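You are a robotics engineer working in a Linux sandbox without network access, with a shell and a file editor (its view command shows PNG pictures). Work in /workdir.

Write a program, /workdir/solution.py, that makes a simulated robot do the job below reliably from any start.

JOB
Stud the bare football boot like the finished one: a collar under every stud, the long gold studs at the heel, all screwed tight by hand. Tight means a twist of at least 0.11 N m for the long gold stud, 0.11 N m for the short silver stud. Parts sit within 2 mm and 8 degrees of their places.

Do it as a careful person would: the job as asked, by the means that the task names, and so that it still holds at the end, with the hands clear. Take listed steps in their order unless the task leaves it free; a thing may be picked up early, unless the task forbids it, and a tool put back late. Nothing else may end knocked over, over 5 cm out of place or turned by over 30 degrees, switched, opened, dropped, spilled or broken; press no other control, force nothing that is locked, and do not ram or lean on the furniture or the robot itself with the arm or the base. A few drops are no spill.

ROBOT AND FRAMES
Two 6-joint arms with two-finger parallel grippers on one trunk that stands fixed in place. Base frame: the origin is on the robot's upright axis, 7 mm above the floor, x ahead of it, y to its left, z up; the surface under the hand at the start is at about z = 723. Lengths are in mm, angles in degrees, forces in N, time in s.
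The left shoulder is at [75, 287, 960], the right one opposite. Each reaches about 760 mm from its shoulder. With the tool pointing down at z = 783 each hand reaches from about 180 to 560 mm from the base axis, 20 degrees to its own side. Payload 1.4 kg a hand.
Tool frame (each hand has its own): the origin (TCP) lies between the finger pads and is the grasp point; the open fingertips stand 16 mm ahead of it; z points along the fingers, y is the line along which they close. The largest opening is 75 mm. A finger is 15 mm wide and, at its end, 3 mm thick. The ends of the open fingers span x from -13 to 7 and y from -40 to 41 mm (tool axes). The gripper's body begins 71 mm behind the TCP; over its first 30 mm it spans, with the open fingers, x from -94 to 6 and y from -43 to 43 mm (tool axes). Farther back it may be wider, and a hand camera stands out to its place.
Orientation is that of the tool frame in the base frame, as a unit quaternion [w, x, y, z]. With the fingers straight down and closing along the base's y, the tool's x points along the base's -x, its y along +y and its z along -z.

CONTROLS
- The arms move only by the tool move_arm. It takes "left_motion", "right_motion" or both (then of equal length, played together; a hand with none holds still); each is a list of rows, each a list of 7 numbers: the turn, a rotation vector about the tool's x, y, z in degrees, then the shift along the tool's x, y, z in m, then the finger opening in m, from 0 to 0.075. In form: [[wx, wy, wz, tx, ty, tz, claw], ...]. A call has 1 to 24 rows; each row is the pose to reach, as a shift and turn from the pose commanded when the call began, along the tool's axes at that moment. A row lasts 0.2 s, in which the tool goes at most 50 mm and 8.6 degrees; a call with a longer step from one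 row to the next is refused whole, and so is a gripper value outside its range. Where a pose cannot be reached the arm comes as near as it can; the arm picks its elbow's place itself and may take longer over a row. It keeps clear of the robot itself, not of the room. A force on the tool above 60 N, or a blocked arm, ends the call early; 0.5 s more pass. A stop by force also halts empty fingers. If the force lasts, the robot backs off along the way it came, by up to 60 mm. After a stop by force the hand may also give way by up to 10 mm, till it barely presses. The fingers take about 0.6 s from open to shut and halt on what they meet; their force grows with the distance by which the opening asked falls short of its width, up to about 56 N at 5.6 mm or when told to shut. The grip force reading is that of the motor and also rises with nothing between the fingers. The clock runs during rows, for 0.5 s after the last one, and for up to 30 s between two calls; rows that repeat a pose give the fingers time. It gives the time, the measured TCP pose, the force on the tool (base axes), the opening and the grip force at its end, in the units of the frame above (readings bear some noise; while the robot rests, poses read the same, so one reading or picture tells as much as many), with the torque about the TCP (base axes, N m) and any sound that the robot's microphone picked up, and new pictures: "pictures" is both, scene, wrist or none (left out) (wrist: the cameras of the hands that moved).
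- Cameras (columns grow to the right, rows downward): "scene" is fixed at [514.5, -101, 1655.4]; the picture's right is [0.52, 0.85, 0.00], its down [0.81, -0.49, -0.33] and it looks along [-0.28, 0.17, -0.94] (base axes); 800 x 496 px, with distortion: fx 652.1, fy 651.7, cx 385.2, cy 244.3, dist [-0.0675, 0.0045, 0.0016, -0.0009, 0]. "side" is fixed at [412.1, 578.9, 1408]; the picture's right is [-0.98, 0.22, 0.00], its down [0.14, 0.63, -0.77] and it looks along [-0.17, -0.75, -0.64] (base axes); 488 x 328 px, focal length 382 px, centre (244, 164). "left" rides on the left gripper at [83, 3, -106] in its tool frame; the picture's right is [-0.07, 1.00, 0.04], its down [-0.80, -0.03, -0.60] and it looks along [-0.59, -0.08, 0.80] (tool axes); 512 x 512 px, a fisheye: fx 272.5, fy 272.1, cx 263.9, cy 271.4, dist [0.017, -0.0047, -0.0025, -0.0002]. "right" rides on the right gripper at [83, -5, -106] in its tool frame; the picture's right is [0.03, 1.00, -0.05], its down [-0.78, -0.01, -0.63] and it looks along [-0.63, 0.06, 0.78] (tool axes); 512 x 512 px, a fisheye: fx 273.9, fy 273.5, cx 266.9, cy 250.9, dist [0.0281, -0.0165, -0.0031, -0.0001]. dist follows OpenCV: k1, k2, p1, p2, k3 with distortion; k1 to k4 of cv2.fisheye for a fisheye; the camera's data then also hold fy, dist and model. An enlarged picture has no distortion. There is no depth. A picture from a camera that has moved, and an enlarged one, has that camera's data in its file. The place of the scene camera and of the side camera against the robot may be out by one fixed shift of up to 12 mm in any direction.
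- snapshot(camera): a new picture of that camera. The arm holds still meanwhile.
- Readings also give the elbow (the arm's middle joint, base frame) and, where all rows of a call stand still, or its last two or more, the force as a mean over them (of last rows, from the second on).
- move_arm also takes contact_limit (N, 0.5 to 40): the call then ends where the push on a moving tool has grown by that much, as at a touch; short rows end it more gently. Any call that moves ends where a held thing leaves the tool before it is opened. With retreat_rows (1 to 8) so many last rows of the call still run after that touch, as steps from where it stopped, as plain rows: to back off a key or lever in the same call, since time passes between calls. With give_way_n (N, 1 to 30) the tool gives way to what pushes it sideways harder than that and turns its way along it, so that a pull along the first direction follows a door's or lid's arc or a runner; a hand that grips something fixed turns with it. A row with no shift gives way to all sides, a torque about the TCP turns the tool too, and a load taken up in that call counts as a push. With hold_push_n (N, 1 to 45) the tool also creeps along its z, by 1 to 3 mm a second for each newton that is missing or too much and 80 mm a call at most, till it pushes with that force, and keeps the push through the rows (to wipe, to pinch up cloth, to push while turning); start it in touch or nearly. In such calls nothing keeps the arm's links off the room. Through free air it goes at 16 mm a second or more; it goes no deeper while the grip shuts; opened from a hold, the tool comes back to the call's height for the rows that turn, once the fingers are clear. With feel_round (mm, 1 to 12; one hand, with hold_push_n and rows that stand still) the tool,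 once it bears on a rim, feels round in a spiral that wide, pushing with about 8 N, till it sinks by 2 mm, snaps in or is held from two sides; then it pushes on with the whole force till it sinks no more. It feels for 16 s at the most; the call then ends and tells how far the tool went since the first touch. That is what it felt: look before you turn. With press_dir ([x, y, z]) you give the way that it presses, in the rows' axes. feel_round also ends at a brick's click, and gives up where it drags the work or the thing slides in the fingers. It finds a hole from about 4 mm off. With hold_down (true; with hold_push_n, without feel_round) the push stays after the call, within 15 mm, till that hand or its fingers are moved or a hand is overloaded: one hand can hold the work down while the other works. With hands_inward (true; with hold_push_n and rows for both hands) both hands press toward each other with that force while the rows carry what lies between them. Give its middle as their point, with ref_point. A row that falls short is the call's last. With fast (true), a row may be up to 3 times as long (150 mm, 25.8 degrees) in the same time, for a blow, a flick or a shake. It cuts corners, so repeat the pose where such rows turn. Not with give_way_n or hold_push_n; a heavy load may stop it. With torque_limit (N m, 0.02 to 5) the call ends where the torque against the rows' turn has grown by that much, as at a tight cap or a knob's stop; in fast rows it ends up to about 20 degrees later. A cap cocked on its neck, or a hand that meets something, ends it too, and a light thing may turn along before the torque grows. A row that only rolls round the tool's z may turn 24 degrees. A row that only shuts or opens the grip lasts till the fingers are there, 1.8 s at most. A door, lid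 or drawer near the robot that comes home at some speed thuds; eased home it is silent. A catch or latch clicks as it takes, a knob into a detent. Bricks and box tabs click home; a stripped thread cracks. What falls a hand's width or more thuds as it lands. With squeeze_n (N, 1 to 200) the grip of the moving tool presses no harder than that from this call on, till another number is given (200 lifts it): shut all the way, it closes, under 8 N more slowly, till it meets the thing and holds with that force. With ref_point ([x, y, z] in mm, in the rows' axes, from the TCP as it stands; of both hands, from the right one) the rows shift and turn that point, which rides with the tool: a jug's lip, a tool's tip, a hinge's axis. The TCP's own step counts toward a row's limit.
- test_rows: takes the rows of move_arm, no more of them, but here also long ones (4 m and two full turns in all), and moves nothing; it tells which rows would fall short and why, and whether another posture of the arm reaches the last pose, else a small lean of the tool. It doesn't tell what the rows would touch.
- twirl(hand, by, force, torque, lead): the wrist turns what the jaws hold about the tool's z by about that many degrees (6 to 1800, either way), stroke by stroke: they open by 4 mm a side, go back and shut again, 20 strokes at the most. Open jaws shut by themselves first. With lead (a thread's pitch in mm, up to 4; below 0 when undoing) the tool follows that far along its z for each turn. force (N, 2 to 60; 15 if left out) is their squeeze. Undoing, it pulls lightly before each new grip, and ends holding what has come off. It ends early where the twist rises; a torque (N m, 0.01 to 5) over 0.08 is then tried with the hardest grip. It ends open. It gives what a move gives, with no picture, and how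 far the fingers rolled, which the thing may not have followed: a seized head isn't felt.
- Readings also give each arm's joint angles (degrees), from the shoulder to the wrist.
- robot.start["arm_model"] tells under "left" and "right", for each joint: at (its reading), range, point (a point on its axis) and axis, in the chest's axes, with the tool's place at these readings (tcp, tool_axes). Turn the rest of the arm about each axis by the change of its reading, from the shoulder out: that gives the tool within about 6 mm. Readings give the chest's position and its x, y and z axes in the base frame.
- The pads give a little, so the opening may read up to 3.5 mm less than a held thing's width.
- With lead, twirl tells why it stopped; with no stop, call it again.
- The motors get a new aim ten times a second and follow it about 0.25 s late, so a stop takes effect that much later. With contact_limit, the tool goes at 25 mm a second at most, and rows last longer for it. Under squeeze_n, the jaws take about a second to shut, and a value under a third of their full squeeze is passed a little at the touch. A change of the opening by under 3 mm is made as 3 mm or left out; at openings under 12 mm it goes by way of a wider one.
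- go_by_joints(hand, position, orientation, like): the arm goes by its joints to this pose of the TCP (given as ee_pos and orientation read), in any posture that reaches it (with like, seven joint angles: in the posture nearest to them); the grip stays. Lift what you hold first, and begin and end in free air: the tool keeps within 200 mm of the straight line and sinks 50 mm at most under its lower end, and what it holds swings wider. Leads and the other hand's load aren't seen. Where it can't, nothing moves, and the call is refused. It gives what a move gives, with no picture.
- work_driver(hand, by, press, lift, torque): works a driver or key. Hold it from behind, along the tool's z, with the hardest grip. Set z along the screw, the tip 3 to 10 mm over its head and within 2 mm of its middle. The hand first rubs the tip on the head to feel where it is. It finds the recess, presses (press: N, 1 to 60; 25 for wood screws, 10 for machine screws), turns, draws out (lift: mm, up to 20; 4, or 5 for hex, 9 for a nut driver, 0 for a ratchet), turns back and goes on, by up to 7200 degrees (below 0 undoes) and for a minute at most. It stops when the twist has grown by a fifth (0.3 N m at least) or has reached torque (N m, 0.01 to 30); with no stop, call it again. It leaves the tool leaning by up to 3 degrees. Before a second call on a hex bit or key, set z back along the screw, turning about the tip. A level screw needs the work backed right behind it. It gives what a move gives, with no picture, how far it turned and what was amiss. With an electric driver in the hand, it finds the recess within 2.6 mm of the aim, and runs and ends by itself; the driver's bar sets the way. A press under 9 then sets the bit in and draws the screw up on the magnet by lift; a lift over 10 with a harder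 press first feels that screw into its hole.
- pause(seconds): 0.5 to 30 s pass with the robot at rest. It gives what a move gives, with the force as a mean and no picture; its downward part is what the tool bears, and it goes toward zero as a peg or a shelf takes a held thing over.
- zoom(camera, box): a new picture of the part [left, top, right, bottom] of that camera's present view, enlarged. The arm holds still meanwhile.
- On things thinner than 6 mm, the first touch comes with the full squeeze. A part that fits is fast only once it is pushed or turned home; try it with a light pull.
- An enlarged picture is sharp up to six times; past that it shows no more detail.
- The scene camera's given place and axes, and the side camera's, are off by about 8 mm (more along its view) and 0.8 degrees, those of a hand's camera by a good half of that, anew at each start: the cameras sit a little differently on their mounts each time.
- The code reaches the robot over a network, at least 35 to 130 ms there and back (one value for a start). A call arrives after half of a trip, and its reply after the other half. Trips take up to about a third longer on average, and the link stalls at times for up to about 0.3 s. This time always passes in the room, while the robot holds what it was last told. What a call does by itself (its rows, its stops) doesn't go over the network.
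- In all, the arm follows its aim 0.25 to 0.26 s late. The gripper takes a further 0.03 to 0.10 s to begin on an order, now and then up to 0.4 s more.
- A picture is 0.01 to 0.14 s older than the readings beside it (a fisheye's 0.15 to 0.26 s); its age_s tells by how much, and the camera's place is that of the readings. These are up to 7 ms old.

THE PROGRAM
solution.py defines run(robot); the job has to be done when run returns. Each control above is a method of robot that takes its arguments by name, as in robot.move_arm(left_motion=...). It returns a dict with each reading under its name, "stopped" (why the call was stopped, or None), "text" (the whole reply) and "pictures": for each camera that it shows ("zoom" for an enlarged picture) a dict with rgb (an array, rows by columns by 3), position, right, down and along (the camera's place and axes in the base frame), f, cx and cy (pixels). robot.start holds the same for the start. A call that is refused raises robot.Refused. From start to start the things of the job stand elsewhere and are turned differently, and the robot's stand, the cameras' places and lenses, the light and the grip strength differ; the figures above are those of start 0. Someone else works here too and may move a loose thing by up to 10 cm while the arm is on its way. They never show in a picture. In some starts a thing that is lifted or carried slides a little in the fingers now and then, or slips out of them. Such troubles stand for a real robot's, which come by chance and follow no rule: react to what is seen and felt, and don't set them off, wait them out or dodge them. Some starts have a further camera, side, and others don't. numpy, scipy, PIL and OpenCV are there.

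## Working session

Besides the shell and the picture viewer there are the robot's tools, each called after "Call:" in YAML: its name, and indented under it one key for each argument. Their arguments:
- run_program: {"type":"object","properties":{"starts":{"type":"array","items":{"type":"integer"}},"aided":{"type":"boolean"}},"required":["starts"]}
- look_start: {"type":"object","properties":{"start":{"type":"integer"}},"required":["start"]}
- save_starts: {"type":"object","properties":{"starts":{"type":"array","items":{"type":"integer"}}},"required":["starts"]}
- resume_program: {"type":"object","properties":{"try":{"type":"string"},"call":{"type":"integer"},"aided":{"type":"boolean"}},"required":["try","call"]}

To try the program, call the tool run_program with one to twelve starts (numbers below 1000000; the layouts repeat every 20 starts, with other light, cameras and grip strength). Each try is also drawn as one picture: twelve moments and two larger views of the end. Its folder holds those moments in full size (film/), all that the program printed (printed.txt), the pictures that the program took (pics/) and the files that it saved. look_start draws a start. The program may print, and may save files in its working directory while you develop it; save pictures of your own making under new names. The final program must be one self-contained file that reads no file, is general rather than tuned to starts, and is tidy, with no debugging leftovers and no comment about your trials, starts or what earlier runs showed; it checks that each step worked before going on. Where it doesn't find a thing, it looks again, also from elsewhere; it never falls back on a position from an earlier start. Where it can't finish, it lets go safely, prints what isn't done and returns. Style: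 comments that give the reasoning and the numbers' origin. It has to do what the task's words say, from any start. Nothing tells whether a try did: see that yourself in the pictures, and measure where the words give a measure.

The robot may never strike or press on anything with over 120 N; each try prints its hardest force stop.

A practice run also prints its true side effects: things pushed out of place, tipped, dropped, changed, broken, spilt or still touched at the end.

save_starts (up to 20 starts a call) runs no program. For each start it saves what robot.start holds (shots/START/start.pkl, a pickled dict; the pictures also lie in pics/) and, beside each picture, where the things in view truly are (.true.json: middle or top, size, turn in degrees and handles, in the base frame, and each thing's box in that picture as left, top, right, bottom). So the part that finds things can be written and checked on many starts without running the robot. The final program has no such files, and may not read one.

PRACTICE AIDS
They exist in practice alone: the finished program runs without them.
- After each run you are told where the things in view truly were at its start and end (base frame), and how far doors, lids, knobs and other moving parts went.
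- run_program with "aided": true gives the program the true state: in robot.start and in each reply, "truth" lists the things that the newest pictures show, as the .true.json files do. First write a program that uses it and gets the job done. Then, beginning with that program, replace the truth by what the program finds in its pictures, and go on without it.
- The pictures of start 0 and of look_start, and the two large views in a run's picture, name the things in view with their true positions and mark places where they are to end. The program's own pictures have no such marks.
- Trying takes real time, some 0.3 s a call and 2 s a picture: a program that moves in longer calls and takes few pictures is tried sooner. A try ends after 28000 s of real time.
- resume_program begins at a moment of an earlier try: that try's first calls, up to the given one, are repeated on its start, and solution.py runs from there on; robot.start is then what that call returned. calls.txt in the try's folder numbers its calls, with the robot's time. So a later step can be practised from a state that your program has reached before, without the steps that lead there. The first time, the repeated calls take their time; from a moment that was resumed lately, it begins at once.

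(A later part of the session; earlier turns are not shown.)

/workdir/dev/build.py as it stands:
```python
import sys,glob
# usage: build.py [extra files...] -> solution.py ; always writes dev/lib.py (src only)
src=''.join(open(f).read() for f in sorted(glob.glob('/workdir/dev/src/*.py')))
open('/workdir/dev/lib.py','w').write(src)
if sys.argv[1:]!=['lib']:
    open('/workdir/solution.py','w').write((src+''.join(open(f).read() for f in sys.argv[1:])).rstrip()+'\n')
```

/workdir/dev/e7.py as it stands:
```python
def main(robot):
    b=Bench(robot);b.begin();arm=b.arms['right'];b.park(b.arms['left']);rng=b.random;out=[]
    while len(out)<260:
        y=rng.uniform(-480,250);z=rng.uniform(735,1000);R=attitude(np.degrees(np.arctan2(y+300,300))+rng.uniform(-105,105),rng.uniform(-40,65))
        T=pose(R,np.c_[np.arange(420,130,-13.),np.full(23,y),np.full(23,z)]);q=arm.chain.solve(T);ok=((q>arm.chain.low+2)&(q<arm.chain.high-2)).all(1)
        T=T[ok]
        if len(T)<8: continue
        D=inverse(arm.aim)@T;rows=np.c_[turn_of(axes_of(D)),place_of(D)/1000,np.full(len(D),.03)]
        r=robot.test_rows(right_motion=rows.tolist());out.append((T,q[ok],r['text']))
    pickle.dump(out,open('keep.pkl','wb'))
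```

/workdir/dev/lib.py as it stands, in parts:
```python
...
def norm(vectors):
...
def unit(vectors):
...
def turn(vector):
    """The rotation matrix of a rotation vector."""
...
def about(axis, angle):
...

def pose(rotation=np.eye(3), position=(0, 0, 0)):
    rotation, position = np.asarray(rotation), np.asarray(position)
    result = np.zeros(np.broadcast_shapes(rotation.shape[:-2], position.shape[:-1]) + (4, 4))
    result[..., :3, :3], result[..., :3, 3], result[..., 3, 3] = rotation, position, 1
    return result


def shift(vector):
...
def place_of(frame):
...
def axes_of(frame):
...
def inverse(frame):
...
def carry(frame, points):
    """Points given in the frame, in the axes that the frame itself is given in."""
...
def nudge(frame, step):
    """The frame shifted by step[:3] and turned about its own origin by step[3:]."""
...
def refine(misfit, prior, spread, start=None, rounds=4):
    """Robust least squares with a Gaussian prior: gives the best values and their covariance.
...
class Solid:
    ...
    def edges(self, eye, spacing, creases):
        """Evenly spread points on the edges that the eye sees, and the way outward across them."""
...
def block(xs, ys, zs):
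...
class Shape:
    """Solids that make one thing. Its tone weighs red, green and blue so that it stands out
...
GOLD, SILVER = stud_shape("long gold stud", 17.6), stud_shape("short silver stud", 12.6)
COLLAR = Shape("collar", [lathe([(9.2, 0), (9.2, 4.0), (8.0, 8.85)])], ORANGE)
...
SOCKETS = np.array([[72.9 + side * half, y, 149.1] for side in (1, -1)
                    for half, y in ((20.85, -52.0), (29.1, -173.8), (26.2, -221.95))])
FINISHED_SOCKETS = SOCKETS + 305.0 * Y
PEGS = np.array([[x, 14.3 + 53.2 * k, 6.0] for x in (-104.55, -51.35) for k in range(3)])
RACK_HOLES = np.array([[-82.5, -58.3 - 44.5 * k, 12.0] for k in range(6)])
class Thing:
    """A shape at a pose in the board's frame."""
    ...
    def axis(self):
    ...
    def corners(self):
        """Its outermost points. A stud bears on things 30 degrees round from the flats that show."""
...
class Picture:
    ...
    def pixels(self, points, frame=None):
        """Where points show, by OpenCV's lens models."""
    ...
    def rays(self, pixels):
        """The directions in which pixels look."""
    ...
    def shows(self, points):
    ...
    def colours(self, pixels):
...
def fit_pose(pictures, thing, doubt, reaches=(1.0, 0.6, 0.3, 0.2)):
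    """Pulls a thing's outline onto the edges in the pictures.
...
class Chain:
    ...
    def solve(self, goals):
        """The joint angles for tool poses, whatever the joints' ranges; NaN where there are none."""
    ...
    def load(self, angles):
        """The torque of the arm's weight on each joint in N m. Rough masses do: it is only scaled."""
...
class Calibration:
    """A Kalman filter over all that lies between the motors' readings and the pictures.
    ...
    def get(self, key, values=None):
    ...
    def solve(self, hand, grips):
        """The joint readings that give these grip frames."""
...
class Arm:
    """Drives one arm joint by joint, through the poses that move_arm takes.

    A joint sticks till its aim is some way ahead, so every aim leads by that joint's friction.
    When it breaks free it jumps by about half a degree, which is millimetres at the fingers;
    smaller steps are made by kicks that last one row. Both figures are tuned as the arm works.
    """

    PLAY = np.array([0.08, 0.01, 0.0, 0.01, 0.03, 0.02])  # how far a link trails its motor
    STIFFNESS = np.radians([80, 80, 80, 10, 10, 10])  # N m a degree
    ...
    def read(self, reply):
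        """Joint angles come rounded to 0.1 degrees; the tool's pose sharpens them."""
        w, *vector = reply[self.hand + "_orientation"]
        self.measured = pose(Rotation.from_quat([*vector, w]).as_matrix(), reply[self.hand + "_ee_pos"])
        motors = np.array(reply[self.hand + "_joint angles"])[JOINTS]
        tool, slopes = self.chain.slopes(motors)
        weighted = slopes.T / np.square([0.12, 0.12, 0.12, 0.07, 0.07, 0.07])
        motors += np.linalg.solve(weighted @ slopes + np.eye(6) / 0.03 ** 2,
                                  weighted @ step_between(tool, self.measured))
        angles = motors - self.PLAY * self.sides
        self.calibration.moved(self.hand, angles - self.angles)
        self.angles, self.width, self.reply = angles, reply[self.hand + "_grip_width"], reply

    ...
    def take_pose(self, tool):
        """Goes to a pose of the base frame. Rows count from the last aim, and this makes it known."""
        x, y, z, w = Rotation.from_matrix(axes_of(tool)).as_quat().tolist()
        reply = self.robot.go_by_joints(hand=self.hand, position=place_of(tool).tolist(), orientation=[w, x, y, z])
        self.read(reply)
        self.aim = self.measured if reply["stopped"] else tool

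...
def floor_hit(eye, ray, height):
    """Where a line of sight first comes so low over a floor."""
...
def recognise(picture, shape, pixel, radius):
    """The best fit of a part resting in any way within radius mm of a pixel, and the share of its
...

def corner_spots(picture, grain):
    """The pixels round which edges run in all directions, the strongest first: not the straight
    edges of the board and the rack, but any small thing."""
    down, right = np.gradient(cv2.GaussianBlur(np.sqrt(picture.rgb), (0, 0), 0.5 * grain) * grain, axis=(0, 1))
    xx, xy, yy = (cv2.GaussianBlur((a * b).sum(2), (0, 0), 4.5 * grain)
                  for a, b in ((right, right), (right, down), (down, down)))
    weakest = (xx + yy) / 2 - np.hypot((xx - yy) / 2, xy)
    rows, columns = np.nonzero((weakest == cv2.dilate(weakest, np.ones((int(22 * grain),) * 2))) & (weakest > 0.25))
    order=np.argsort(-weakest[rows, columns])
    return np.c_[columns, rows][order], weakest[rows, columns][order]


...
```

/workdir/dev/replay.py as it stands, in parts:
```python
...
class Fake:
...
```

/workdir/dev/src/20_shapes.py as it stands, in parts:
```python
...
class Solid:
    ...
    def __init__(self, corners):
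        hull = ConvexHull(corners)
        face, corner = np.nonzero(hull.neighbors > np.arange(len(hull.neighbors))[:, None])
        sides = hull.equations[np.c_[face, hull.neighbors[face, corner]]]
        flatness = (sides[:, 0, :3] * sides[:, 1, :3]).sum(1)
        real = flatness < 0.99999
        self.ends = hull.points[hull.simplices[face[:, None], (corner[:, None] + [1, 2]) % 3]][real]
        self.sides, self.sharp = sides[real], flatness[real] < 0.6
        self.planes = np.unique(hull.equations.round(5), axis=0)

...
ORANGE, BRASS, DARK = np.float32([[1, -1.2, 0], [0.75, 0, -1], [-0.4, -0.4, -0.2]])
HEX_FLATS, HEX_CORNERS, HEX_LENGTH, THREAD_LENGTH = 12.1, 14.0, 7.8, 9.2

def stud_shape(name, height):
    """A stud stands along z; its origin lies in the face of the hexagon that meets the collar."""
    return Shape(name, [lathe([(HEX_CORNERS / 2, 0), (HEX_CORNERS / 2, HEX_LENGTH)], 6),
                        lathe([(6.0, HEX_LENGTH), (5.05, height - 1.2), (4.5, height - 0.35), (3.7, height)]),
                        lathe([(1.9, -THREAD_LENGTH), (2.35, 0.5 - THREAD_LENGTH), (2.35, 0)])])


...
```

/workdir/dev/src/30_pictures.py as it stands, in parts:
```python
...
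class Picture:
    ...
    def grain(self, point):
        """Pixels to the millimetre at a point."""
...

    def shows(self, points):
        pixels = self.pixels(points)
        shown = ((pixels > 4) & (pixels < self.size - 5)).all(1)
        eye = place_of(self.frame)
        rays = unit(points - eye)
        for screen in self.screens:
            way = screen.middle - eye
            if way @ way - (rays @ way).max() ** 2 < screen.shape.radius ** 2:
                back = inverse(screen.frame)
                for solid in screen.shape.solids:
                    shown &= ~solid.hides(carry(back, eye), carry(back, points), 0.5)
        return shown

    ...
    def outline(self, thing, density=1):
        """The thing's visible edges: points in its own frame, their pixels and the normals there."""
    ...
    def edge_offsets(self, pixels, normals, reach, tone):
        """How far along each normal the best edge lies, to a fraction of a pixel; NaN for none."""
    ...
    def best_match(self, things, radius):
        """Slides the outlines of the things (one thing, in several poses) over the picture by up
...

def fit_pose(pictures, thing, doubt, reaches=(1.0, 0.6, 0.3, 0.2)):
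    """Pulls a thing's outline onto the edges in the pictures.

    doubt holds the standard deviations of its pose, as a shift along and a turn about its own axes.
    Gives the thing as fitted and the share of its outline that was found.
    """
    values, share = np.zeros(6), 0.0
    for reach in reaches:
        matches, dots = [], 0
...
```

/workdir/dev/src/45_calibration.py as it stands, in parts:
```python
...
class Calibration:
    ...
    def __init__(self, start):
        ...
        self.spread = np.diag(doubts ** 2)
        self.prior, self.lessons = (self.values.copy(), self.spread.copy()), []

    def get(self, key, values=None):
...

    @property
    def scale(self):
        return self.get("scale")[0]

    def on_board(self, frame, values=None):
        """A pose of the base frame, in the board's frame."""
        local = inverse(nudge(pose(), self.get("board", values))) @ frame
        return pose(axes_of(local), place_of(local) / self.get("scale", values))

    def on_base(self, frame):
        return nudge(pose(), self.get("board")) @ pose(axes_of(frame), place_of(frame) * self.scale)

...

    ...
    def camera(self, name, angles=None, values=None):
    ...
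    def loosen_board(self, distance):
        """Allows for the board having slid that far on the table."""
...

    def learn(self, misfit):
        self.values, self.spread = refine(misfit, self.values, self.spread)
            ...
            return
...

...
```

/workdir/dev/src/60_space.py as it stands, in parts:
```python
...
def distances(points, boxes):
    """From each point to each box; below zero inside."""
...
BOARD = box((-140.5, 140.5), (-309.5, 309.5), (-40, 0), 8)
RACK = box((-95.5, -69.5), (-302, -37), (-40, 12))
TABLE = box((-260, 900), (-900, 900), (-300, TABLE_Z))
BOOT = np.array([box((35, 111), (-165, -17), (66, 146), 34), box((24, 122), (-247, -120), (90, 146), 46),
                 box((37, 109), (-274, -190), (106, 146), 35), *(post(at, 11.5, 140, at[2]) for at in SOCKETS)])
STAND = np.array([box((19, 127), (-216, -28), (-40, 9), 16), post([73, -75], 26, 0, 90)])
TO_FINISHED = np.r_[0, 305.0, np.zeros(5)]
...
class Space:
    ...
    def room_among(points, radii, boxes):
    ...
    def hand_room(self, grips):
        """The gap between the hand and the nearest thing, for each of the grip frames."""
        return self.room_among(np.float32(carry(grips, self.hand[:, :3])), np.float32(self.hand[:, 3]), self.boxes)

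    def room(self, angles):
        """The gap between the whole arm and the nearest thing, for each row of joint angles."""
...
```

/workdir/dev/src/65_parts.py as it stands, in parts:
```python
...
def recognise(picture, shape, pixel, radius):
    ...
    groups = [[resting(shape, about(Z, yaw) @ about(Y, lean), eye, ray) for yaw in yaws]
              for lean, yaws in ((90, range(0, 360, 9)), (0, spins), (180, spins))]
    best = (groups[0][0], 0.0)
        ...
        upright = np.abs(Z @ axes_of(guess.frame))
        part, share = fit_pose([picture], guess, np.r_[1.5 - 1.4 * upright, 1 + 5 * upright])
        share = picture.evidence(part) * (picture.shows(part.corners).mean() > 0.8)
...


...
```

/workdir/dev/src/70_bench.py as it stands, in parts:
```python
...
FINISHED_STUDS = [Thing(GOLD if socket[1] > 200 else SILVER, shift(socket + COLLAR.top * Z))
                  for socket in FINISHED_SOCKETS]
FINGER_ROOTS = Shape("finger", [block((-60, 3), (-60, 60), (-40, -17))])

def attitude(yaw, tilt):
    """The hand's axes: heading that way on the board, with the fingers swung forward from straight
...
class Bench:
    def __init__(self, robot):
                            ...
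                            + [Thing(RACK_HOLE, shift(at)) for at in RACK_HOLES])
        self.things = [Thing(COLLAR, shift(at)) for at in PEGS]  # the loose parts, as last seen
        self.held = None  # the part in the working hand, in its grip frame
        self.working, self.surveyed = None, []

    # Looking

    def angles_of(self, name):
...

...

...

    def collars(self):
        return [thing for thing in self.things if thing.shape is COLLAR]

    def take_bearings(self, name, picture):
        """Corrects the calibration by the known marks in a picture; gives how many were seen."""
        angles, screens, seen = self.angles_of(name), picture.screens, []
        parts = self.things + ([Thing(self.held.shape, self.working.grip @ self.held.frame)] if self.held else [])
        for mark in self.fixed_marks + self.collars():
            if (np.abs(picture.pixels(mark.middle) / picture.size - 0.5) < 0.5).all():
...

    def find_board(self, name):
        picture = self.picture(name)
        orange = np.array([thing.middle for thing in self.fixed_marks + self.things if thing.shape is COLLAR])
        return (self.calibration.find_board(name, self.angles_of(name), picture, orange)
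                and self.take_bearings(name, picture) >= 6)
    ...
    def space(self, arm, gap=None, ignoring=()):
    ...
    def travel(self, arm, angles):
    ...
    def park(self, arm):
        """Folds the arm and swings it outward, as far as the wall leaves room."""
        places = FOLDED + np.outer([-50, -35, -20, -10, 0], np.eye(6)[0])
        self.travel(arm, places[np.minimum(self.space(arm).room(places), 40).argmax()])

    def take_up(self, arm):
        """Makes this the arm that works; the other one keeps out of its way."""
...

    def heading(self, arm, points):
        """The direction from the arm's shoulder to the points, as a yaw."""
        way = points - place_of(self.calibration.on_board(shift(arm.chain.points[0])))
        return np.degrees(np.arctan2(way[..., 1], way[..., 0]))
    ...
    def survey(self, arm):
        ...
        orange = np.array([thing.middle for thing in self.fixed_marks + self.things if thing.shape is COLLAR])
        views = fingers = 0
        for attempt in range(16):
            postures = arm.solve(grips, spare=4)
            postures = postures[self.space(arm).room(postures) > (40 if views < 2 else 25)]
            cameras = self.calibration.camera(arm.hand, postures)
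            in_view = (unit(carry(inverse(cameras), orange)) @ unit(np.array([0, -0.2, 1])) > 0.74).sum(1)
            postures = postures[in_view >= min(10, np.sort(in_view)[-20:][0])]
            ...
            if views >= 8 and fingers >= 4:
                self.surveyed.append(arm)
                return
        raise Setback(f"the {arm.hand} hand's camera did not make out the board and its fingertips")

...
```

View /tmp/m.png

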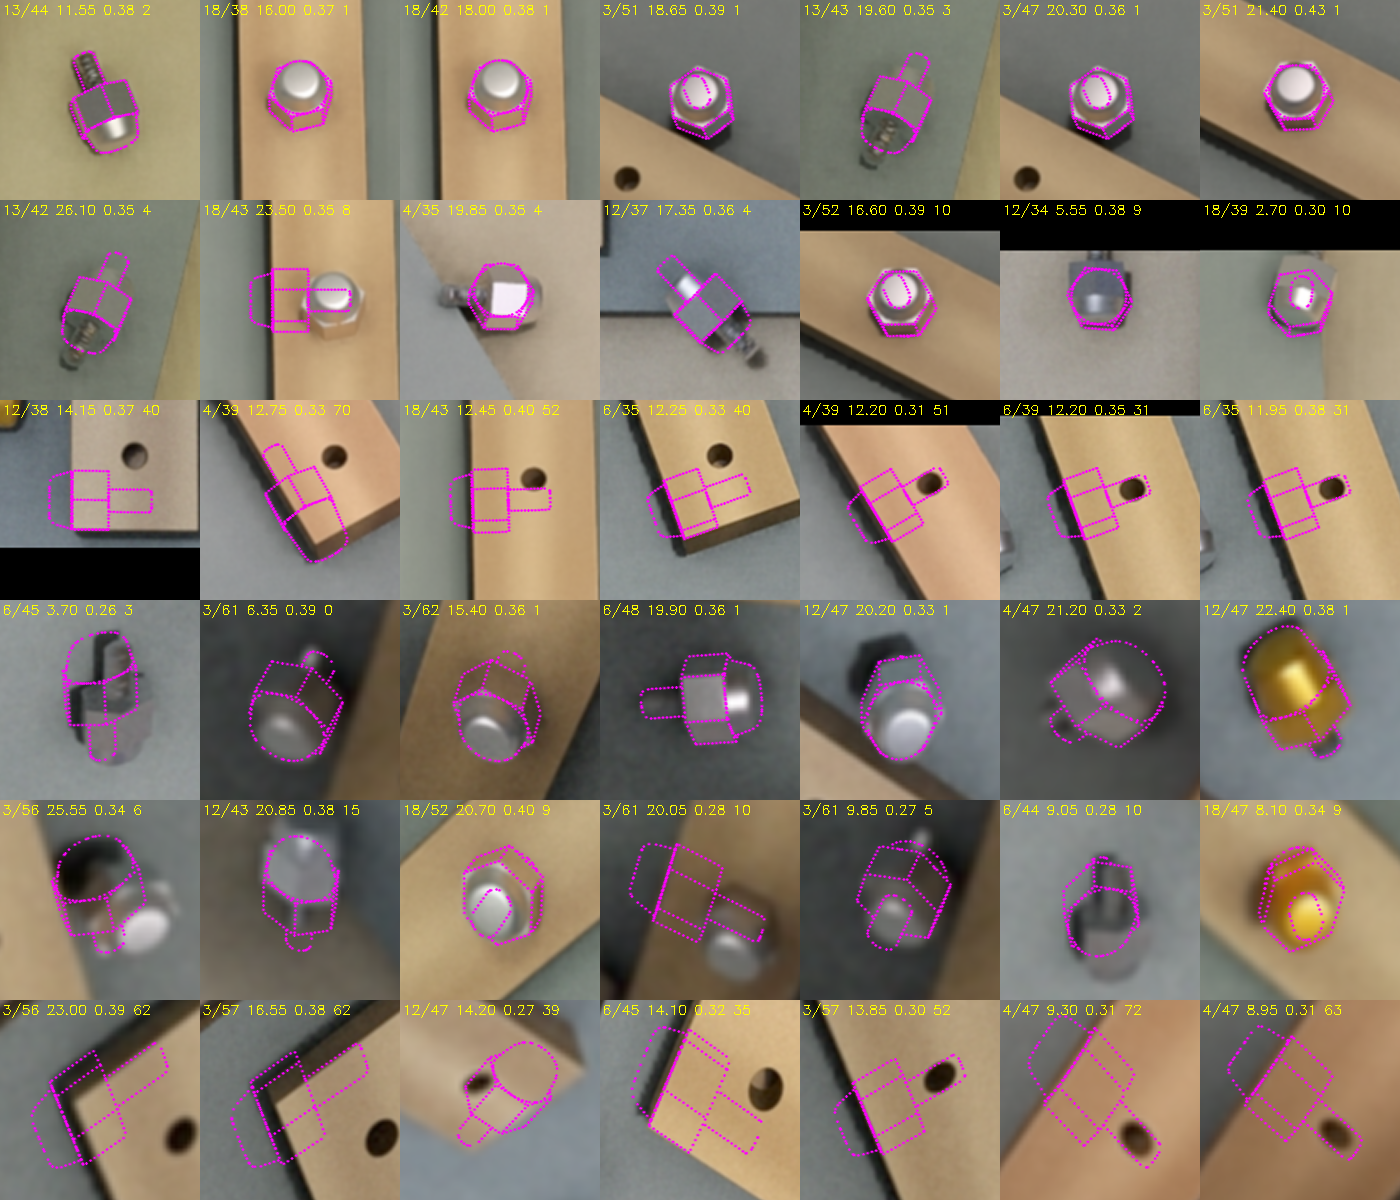

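```bash
cd /workdir && python3 - <<'E'
s=open('dev/src/20_shapes.py').read()
s=s.replace("flatness[real] < 0.6","flatness[real] < 0.87")
s=s.replace("[(6.0, HEX_LENGTH), (5.05","[(5.5, 7), (5.98, HEX_LENGTH - 0.1), (5.05")
s=s.replace("[(1.9, -THREAD_LENGTH), (2.35, 0.5 - THREAD_LENGTH), (2.35, 0)]","[(2.35, -THREAD_LENGTH), (2.35, 1)]").replace("7.8, 9.2","7.8, 9.0")
open('dev/src/20_shapes.py','w').write(s)
s=open('dev/src/65_parts.py').read()
s=s.replace("((90, range(0, 360, 9)), (0, spins), (180, spins))]","(*((90, sector) for sector in np.arange(0, 360, 7.5).reshape(6, -1)), (0, spins), (180, spins))]")
s=s.replace("part, share = fit_pose([picture], guess, np.r_[1.5 - 1.4 * upright, 1 + 5 * upright])","part, share = fit_pose([picture], guess, np.r_[1.0 - 0.9 * upright, 0.5 + 5 * upright], (0.7, 0.4, 0.2))")
open('dev/src/65_parts.py','w').write(s)
E
python3 dev/build.py lib; timeout 500 dev/py /tmp/a.py | grep -v right | tail -3 && dev/py /tmp/b.py | cut -c1-100
```

```text
74.3423490524292 284
scene good 70 [0.54 1.19 2.13 3.52 4.56] [12.3  19.72 37.7  53.63 60.85] [12.3  19.72 37.7  53.63 60
scene bad 1 [3.67 3.67 3.67 3.67 3.67] [15.95 15.95 15.95 15.95 15.95] [15.95 15.95 15.95 15.95 15.9
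scene none 109 [0.27 0.9  3.16 4.41 4.75] [ 0.    0.    0.    8.02 16.65] [ 0.    0.    0.    8.02 1
right good 37 [0.38 0.72 1.39 3.25 3.97] [11.55 16.34 36.3  51.8  68.75] [11.55 16.34 36.3  51.8  68
right bad 7 [0.49 0.56 1.34 1.96 2.36] [ 0.    0.48  8.6  23.27 27.95] [ 0.    0.48  8.6  23.27 27.9
right none 60 [0.26 0.45 1.53 3.03 4.74] [ 0.    0.    0.    7.18 11.15] [ 0.    0.    0.    7.18 11
```

View /tmp/m.png

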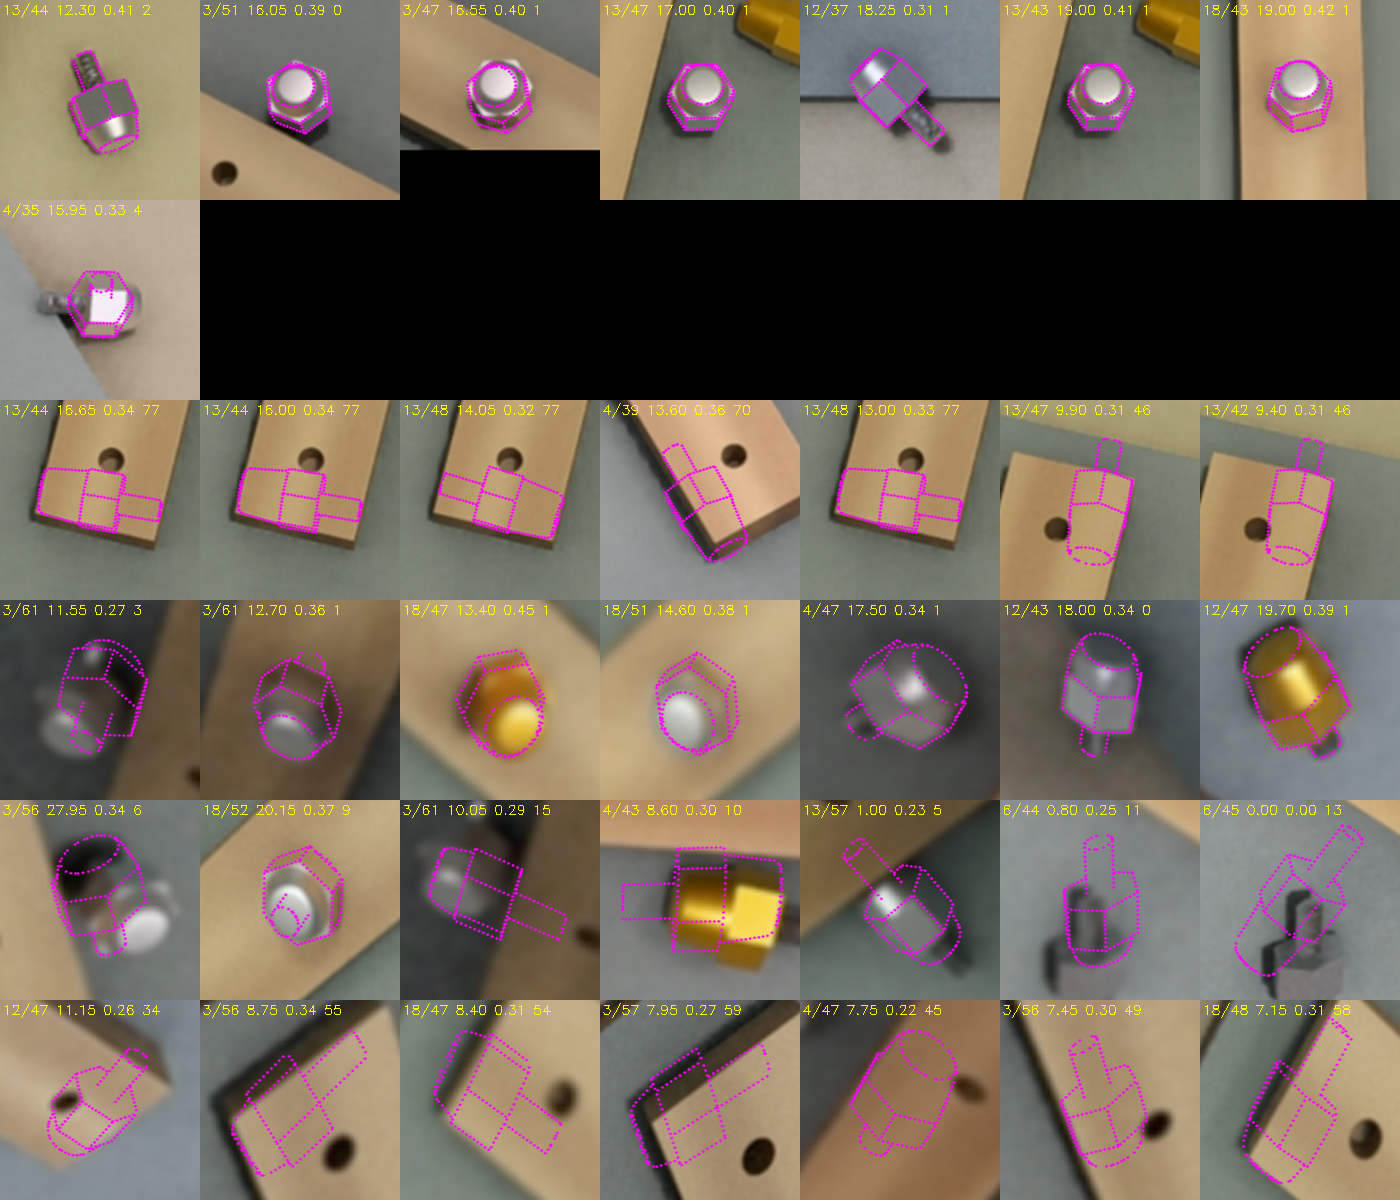

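```bash
cd /workdir && cat > /tmp/c.py <<'E'
from t6 import *
import lib
A={};col={}
src=open('/workdir/dev/src/65_parts.py').read();exec(src[src.index('def corner_spots'):].replace('> 0.25','> 0.03'))
for s in (3,4,6,12,13,18):
    pics,T,cal=load(s)
    for p in pics:
        eye=place_of(p.frame)
        if p.pt is not None:
            for n,c in [(t[0],t[1]) for t in T]+[('collar',c+4*Z) for c in PEGS]+[('wood',RACK_HOLES[k]+22*Y) for k in (1,4)]:
                u=p.pixels(c)
                if (u>30).all() and (u<p.size-30).all() and p.shows(c[None])[0] and unit(c-eye)@p.frame[:3,2]>.8:
                    if n.endswith('stud'):
                        r=recognise(p,GOLD if 'gold' in n else SILVER,u,6)
                        if r[1]<15: continue
                        part=r[0]
                    else: part=Thing(COLLAR,shift(c-4*Z))
                    inside = carry(part.frame, part.shape.corners[part.shape.corners[:, 2] >= 0] * (0.6 if n!='collar' else .8) + 1.6 * Z)
                    r,g,b=np.median(p.colours(p.pixels(inside)),axis=0)+4;col.setdefault(n,[]).append((r/b,r/g))
            continue
        sp,st=corner_spots(p,.7 if p.name=='scene' else 1.3);best={};n=0
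        for px,w in zip(sp,st):
            ray=p.rays(px)[0];h=floor_hit(eye,ray,6)
            if not(-215<h[0]<200 and -500<h[1]<400) or norm(np.cross(np.vstack([PEGS,SOCKETS,FINISHED_SOCKETS])+4*Z-eye,ray)).min()<14: continue
            d=[norm(np.cross(t[1]-eye,ray)) for t in T];k=np.argmin(d)
            if d[k]<13: best.setdefault(k,(w,d[k]))
            else: n+=w>.1
        if p.name=='scene': print(s,n,[np.round(best.get(k,(0,0)),1).tolist() for k in range(6)])
for k,v in col.items(): print(k,len(v),*np.percentile(v,[0,10,50,90,100],axis=0).T)
# joint lags while tightening
F=Fake('/workdir/runs/012_start2');cal=Calibration(F.start);arm=Arm(F,'right',cal);ch=arm.chain;rows=[]
for k,(n,kw,o,_) in enumerate(F.log):
    if n=='go_by_joints' and kw['hand']=='right': w,*v=kw['orientation'];aim=pose(Rotation.from_quat([*v,w]).as_matrix(),kw['position'])
    if n=='move_arm' and 'right_motion' in kw:
        r=np.array(kw['right_motion'][-1]);aim=aim@pose(turn(r[:3]),r[3:6]*1000)
        if len(kw['right_motion'])==1 and k>290: arm.read(o);rows.append((k,(ch.solve(aim)-arm.angles)[5],np.array(o['right_moment'])@aim[:3,2],o['right_grip_width']))
rows=np.array(rows)
for i in (0,1,3,4): print(rows[30*i:30*i+30:2,1]);print(rows[30*i:30*i+30:2,2])
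E
timeout 300 dev/py /tmp/c.py | cut -c1-140
```

```text
3 10 [[0, 0], [0.3, 3.9], [0.3, 3.9], [0.4, 3.0], [0.6, 1.7], [0.4, 2.8]]
4 8 [[0.4, 11.0], [0.4, 3.0], [1.0, 4.1], [0.6, 9.7], [0.7, 5.4], [1.5, 0.8]]
6 13 [[0.7, 11.3], [0.7, 11.0], [0.4, 9.2], [0.8, 4.7], [1.2, 2.4], [1.6, 2.4]]
12 17 [[0.7, 3.1], [0.3, 6.2], [0.2, 6.6], [1.0, 2.9], [0.3, 8.0], [0.5, 7.4]]
13 13 [[0.7, 1.3], [0.4, 3.5], [0.5, 4.7], [0.9, 8.5], [0.9, 1.9], [0.1, 5.6]]
18 12 [[0.9, 0.7], [0.6, 1.5], [0.9, 3.2], [0.4, 1.9], [0.6, 4.4], [1.6, 1.9]]
long gold stud 41 [ 5.36  5.56  9.76 18.3  24.54] [1.29 1.36 1.47 1.75 2.  ]
short silver stud 87 [0.85 0.92 1.05 1.16 1.35] [0.94 0.98 1.03 1.07 1.16]
wood 40 [1.31 1.43 1.8  1.99 2.25] [1.11 1.15 1.23 1.31 1.42]
collar 80 [1.92 2.12 2.87 3.8  4.72] [1.45 1.54 1.73 1.89 2.2 ]
[2.08 1.89 1.82 1.47 1.57 1.59 1.33 1.57 1.71 1.7  1.48 1.7  1.86 1.69 2.  ]
[-0.01 -0.04 -0.05 -0.02  0.01 -0.05 -0.04 -0.09 -0.12 -0.03 -0.07 -0.04  0.01 -0.05 -0.04]
[1.98 1.75 1.97 1.71 1.56 1.57 1.59 2.23 2.3  1.38 2.38 2.05 1.84 1.75 1.58]
[-0.02 -0.03 -0.03 -0.03 -0.05 -0.08 -0.06 -0.21 -0.22 -0.13 -0.1  -0.08 -0.06  0.02  0.02]
[2.08 2.91 2.82 1.55 2.13 1.79 1.52 1.09 0.64 2.56 3.04 1.65 2.4  2.39 1.83]
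[-0.06 -0.17 -0.22 -0.11 -0.12 -0.07 -0.01  0.04 -0.05 -0.2  -0.23 -0.21 -0.13 -0.02 -0.04]
[1.68 2.47 3.38 3.52 3.71 3.44 2.78 2.31 1.46 1.22 1.58 3.36 3.38 3.38 3.24]
[ 0.09 -0.13 -0.27 -0.36 -0.33 -0.24 -0.23 -0.16 -0.07  0.   -0.03 -0.3  -0.25 -0.24 -0.23]
```

```bash
cd /workdir && python3 - <<'E'
s=open('dev/src/30_pictures.py').read()
s=s[:s.index("\n\ndef fit_pose")]+'''
    def corner_spots(self, grain):
        """The pixels round which edges run in all directions, the strongest first: not the straight
        edges of board and rack, but any small thing."""
        down, right = np.gradient(cv2.GaussianBlur(np.sqrt(self.rgb), (0, 0), 0.5 * grain) * grain, axis=(0, 1))
        xx, xy, yy = (cv2.GaussianBlur((a * b).sum(2), (0, 0), 4.5 * grain)
                      for a, b in ((right, right), (right, down), (down, down)))
        weakest = (xx + yy) / 2 - np.hypot((xx - yy) / 2, xy)
        peaks = weakest == cv2.dilate(weakest, np.ones((2 * int(7 * grain) + 1,) * 2))
        rows, columns = np.nonzero(peaks & (weakest > 0.05))  # silver on the grey board gives 0.1 and more
        return np.c_[columns, rows][np.argsort(-weakest[rows, columns])]

    def fit(self, thing, doubt, axes=np.eye(3)):
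        """The thing with its outline pulled onto the picture's edges. The doubt holds the standard
        deviations of its pose, as a shift along and a turn about the axes."""
        values, pivot = np.zeros(6), pose(axes, thing.waist)

        def frames(rows):
            return pivot @ nudge(pose(), rows) @ inverse(pivot) @ thing.frame

        for reach in np.array([0.8, 0.45, 0.25, 0.2]) * self.grain(thing.middle):
            points, pixels, normals = self.outline(Thing(thing.shape, frames(values)), 3)
            if len(points) < 15:
                break
            offsets = self.edge_offsets(pixels, normals, max(1.2, reach), thing.shape.tone)
            found = np.isfinite(offsets)
            if found.sum() < 15:
                break

            def misfit(rows):
                across = ((self.pixels(carry(frames(rows), points)) - pixels) * normals).sum(-1)
                return (across - offsets)[:, found] / max(0.4, reach / 3)

            values = refine(misfit, np.zeros(6), np.diag(np.square(doubt, dtype=float)), values, rounds=2)[0]
        return Thing(thing.shape, frames(values))


'''
open('dev/src/30_pictures.py','w').write(s)

s=open('dev/src/45_calibration.py').read()
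s=s.replace('''        self.prior, self.lessons = (self.values.copy(), self.spread.copy()), []
''','''        self.prior = self.lessons = None
        self.begin_survey()
''')
s=s.replace('''    def learn(self, misfit):''','''    def begin_survey(self):
        if self.lessons is None:
            self.prior, self.lessons = (self.values.copy(), self.spread.copy()), []

    def end_survey(self, hand):
        """Takes the scale and that camera's mount as known. The many close views that follow share
        their small errors, and would only wear these down."""
        index = np.r_[self.index["scale"], self.index[hand]]
        self.spread -= 0.9999 * self.spread[:, index] @ np.linalg.solve(self.spread[index][:, index], self.spread[index])
        self.lessons = None

    def learn(self, misfit):''')
open('dev/src/45_calibration.py','w').write(s)

s=open('dev/src/60_space.py').read()
s=s.replace('''        return self.room_among(np.float32(carry(grips, self.hand[:, :3])), np.float32(self.hand[:, 3]), self.boxes)
''','''        # The fingertips are meant to come down to the floor, so they count as 3 mm higher.
        points = carry(grips, self.hand[:, :3]) + np.outer(np.interp(self.hand[:, 2], [-14, 0], [0, 3]), Z)
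        return self.room_among(np.float32(points), np.float32(self.hand[:, 3]), self.boxes)
''')
open('dev/src/60_space.py','w').write(s)

s=open('dev/src/70_bench.py').read()
s=s.replace('''        self.things = [Thing(COLLAR, shift(at)) for at in PEGS]  # the loose parts, as last seen
''','''        self.loose = list(STOCK)  # as last seen
        self.fitted = {}  # by socket, "collar" and "stud"
''')
s=s.replace('''FINGER_ROOTS =''','''STOCK = [Thing(COLLAR, shift(at)) for at in PEGS]
FINGER_ROOTS =''')
s=s.replace('''    # Looking
''','''    @property
    def things(self):
        return self.loose + list(self.fitted.values())

    @property
    def carried(self):
        """The held part, in the board's frame."""
        return Thing(self.held.shape, self.working.grip @ self.held.frame)

    # Looking
''')
s=s.replace('''    def collars(self):
        return [thing for thing in self.things if thing.shape is COLLAR]
''','''    def marks(self):
        """The things whose places are known: those of the board itself, and collars on pegs and bushes."""
        return (self.fixed_marks + [part for part in self.loose if part in STOCK]
                + [part for part in self.fitted.values() if part.shape is COLLAR])

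    def orange_marks(self):
        return np.array([mark.middle for mark in self.marks() if mark.shape is COLLAR])
''')
s=s.replace("([Thing(self.held.shape, self.working.grip @ self.held.frame)] if self.held else [])","([self.carried] if self.held else [])")
s=s.replace("for mark in self.fixed_marks + self.collars():","for mark in self.marks():")
s=s.replace('''        orange = np.array([thing.middle for thing in self.fixed_marks + self.things if thing.shape is COLLAR])
''','')
s=s.replace("picture, orange)","picture, self.orange_marks())").replace("inverse(cameras), orange)","inverse(cameras), self.orange_marks())")
s=s.replace('''    def find_board(self, name):''','''    def look(self, point):
        """Takes the working hand's bearings and gives its close view of a point."""
        hand = self.working.hand
        self.take_bearings(hand, self.picture(hand))
        picture = self.picture(hand, point)
        self.take_bearings(hand, picture)
        return picture

    def find_board(self, name):''')
s=s.replace('''        views = fingers = 0
''','''        views = fingers = 0
        self.calibration.begin_survey()
''').replace('''                self.surveyed.append(arm)
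''','''                self.surveyed.append(arm)
                self.calibration.end_survey(arm.hand)
''')
open('dev/src/70_bench.py','w').write(s)
E
cat > dev/src/65_parts.py <<'E'
# ---------------------------------------------------------------------------------------------
# Recognising loose parts
# ---------------------------------------------------------------------------------------------

# What a part can lie on, from the top down.
FLOORS = np.vstack([BOOT[:3], BOOT[:3] + TO_FINISHED, RACK, STAND[0], STAND[0] + TO_FINISHED, BOARD, TABLE])
SEEN = 10  # mm of evidence; a whole part in plain view gives 20 to 70


def floor_hit(eye, ray, height):
    """Where a line of sight first comes so low over a floor."""
    hits = eye + np.outer(FLOORS[:, 2] + FLOORS[:, 5] + height - eye[2], ray / min(ray[2], -1e-3))
    real = (distances(hits, FLOORS).diagonal() < height + 0.2) & ((hits - eye) @ ray > 0)
    return hits[np.r_[real[:-1], True].argmax()]


def resting(shape, rotation, eye, ray):
    """The part so turned, with its waist on a line of sight, on the floor or in the rack's hole there."""
    part = Thing(shape, pose(rotation))
    waist = floor_hit(eye, ray, part.waist[2] - part.corners[:, 2].min())
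    if shape is not COLLAR and part.axis[2] > 0.9:
        sunk = floor_hit(eye, ray, part.waist[2])
        if norm(RACK_HOLES + part.waist - sunk).min() < 3:
            waist = sunk
    return Thing(shape, pose(rotation, waist - part.waist))


def has_its_colour(picture, part):
    """Red against blue is about 1 for silver, 2 for the wooden rack, 3 for a collar and over 5 for
    gold, which may mirror so much wood that green does not tell it from a collar."""
    inside = part.shape.corners[part.shape.corners[:, 2] >= 0] * 0.75 + Z
    red, green, blue = np.median(picture.colours(picture.pixels(carry(part.frame, inside))), axis=0) + 4
    if part.shape is COLLAR:
        return red > 1.4 * green and green < 3.4 * blue
    return red > 3.3 * blue and green > 2.3 * blue if part.shape is GOLD else red < 1.7 * blue


def recognise(picture, shape, point, radius):
    """The part that best explains the picture, resting in any way within radius mm of a point, and
    the evidence for it."""
    eye = place_of(picture.frame)
    ray = unit(point - eye)
    spins = [0] if shape is COLLAR else [0, 12, 24, 36, 48]
    best = (Thing(shape, shift(point)), 0.0)
    for lean, yaws in ((0, spins), (180, spins), *((90, sector) for sector in np.arange(0, 360, 7.5).reshape(6, -1))):
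        guesses = [resting(shape, about(Z, yaw) @ about(Y, lean), eye, ray) for yaw in yaws]
        _, guess, moved = picture.best_match(guesses, radius)
        guess = resting(shape, axes_of(guess.frame), eye, picture.rays(picture.pixels(guess.waist) + moved)[0])
        if has_its_colour(picture, guess) and picture.shows(guess.corners).mean() > 0.6:
            part = picture.fit(guess, [1, 1, 0.1, 0.5, 0.5, 5])
            best = max(best, (part, picture.evidence(part)), key=lambda pair: pair[1])
    return best


E
cat > dev/src/75_search.py <<'E'
# ---------------------------------------------------------------------------------------------
# Searching the bench for the loose parts
# ---------------------------------------------------------------------------------------------

NEEDED = {COLLAR: 6, GOLD: 2, SILVER: 4}
BOOTS = [Thing(Shape("boot", [block((30, 116), (-262, -25), (95, 145))]), shift(y * Y)) for y in (0, 305)]


def lacking(bench):
    """The kinds of which some part is not accounted for."""
    shapes = [part.shape for part in bench.things + [bench.held] if part]
    return [shape for shape, count in NEEDED.items() if shapes.count(shape) < count]


def scan(bench, name):
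    """Looks closely at each small unknown thing that a camera sees, and takes the likeliest for
    the parts that are lacking."""
    whole = bench.picture(name)
    bench.take_bearings(name, whole)
    eye, views, finds = place_of(whole.frame), [], []
    known = np.array([thing.middle for thing in bench.things + FINISHED_STUDS] + [*SOCKETS, *FINISHED_SOCKETS])
    for pixel in whole.corner_spots(0.7 if name == "scene" else 1.3)[:150]:
        ray = whole.rays(pixel)[0]
        point = floor_hit(eye, ray, 6)
        if not (-225 < point[0] < 230 and -480 < point[1] < 400 and ray @ whole.frame[:3, 2] > 0.7
                and whole.grain(point) > 0.55 and whole.shows(point[None])[0]
                and norm(np.cross(known - eye, ray)).min() > 12):
            continue
        around = point + 20 * np.array([X, -X, Y, -Y])
        view = next((view for view in views if view.holds(around).all()), None)
        if view is None:
            view = bench.picture(name, point, 35)
            views.append(view)
        finds += [recognise(view, shape, point, 14) for shape in lacking(bench)]
    for part, evidence in sorted(finds, key=lambda find: -find[1]):
        apart = all(norm(np.cross(thing.waist - eye, unit(part.waist - eye))) > 11 for thing in bench.things)
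        if evidence > SEEN and apart and part.shape in lacking(bench):
            bench.loose.append(part)


def search_from_above(bench):
    """Finds the board and the loose parts anew with the scene camera."""
    for arm in bench.arms.values():
        bench.park(arm)
    bench.calibration.loosen_board(1)
    bench.loose = []
    if bench.take_bearings("scene", bench.picture("scene")) < 5:
        bench.find_board("scene")
    view = bench.picture("scene", PEGS.mean(0), 80)
    for collar in STOCK:
        part, evidence = recognise(view, COLLAR, collar.waist, 2)
        if evidence > SEEN and norm(view.pixels(part.waist) - view.pixels(collar.waist)) < 2.5 * view.grain(part.waist):
            bench.loose.append(collar)
    scan(bench, "scene")


def search_by_hand(bench, shape):
    """Takes a hand's camera round the boots, which hide some of the board from above, till it finds
    a part of that kind."""
    for x, y in ((40, -280), (10, -150), (30, -10), (-140, -280), (-140, -80), (0, 130), (60, -390), (-140, 150)):
        point = np.array([x, y, 0.0])
        arm = min(bench.arms.values(), key=lambda arm: norm(bench.shoulder(arm) - point) - 250 * (arm in bench.surveyed))
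        bench.take_up(arm)
        places = point + bench.random.uniform([-160, -140, 50], [40, 140, 220], (800, 3))
        yaws, tilts = bench.random.uniform([-90, -30], [90, 40], (800, 2)).T
        postures = arm.solve(pose(attitude(yaws, tilts), places), spare=4)
        postures = postures[bench.space(arm).room(postures) > 25]
        if len(postures):
            # The point should show just beyond the fingertips, and from not too far.
            seen = carry(inverse(bench.calibration.camera(arm.hand, postures)), point)
            bench.travel(arm, postures[(unit(seen) @ unit(np.array([0, -0.35, 1])) - norm(seen) / 3000).argmax()])
            scan(bench, arm.hand)
        if any(part.shape is shape for part in bench.loose):
            return


E
python3 - <<'E'
s=open('/workdir/dev/src/30_pictures.py').read()
s=s.replace('''    def shows(self, points):
        pixels = self.pixels(points)
        shown = ((pixels > 4) & (pixels < self.size - 5)).all(1)
        eye = place_of(self.frame)
''','''    def holds(self, points):
        pixels = self.pixels(points)
        return ((pixels > 4) & (pixels < self.size - 5)).all(1)

    def shows(self, points):
        shown, eye = self.holds(points), place_of(self.frame)
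''')
open('/workdir/dev/src/30_pictures.py','w').write(s)
s=open('/workdir/dev/src/75_search.py').read()
s=s.replace('''BOOTS = [Thing(Shape("boot", [block((30, 116), (-262, -25), (95, 145))]), shift(y * Y)) for y in (0, 305)]
''','')
open('/workdir/dev/src/75_search.py','w').write(s)
s=open('/workdir/dev/src/70_bench.py').read()
s=s.replace('''    def heading(self, arm, points):''','''    def shoulder(self, arm):
        return place_of(self.calibration.on_board(shift(arm.chain.points[0])))

    def heading(self, arm, points):''').replace("points - place_of(self.calibration.on_board(shift(arm.chain.points[0])))","points - self.shoulder(arm)")
s=s.replace('''        self.travel(arm, places[np.minimum(self.space(arm).room(places), 40).argmax()])
''','''        place = places[np.minimum(self.space(arm).room(places), 25).argmax()]
        if np.abs(place - arm.angles).max() > 3:
            self.travel(arm, place)
''')
open('/workdir/dev/src/70_bench.py','w').write(s)
E
```

```text
(no output)
```

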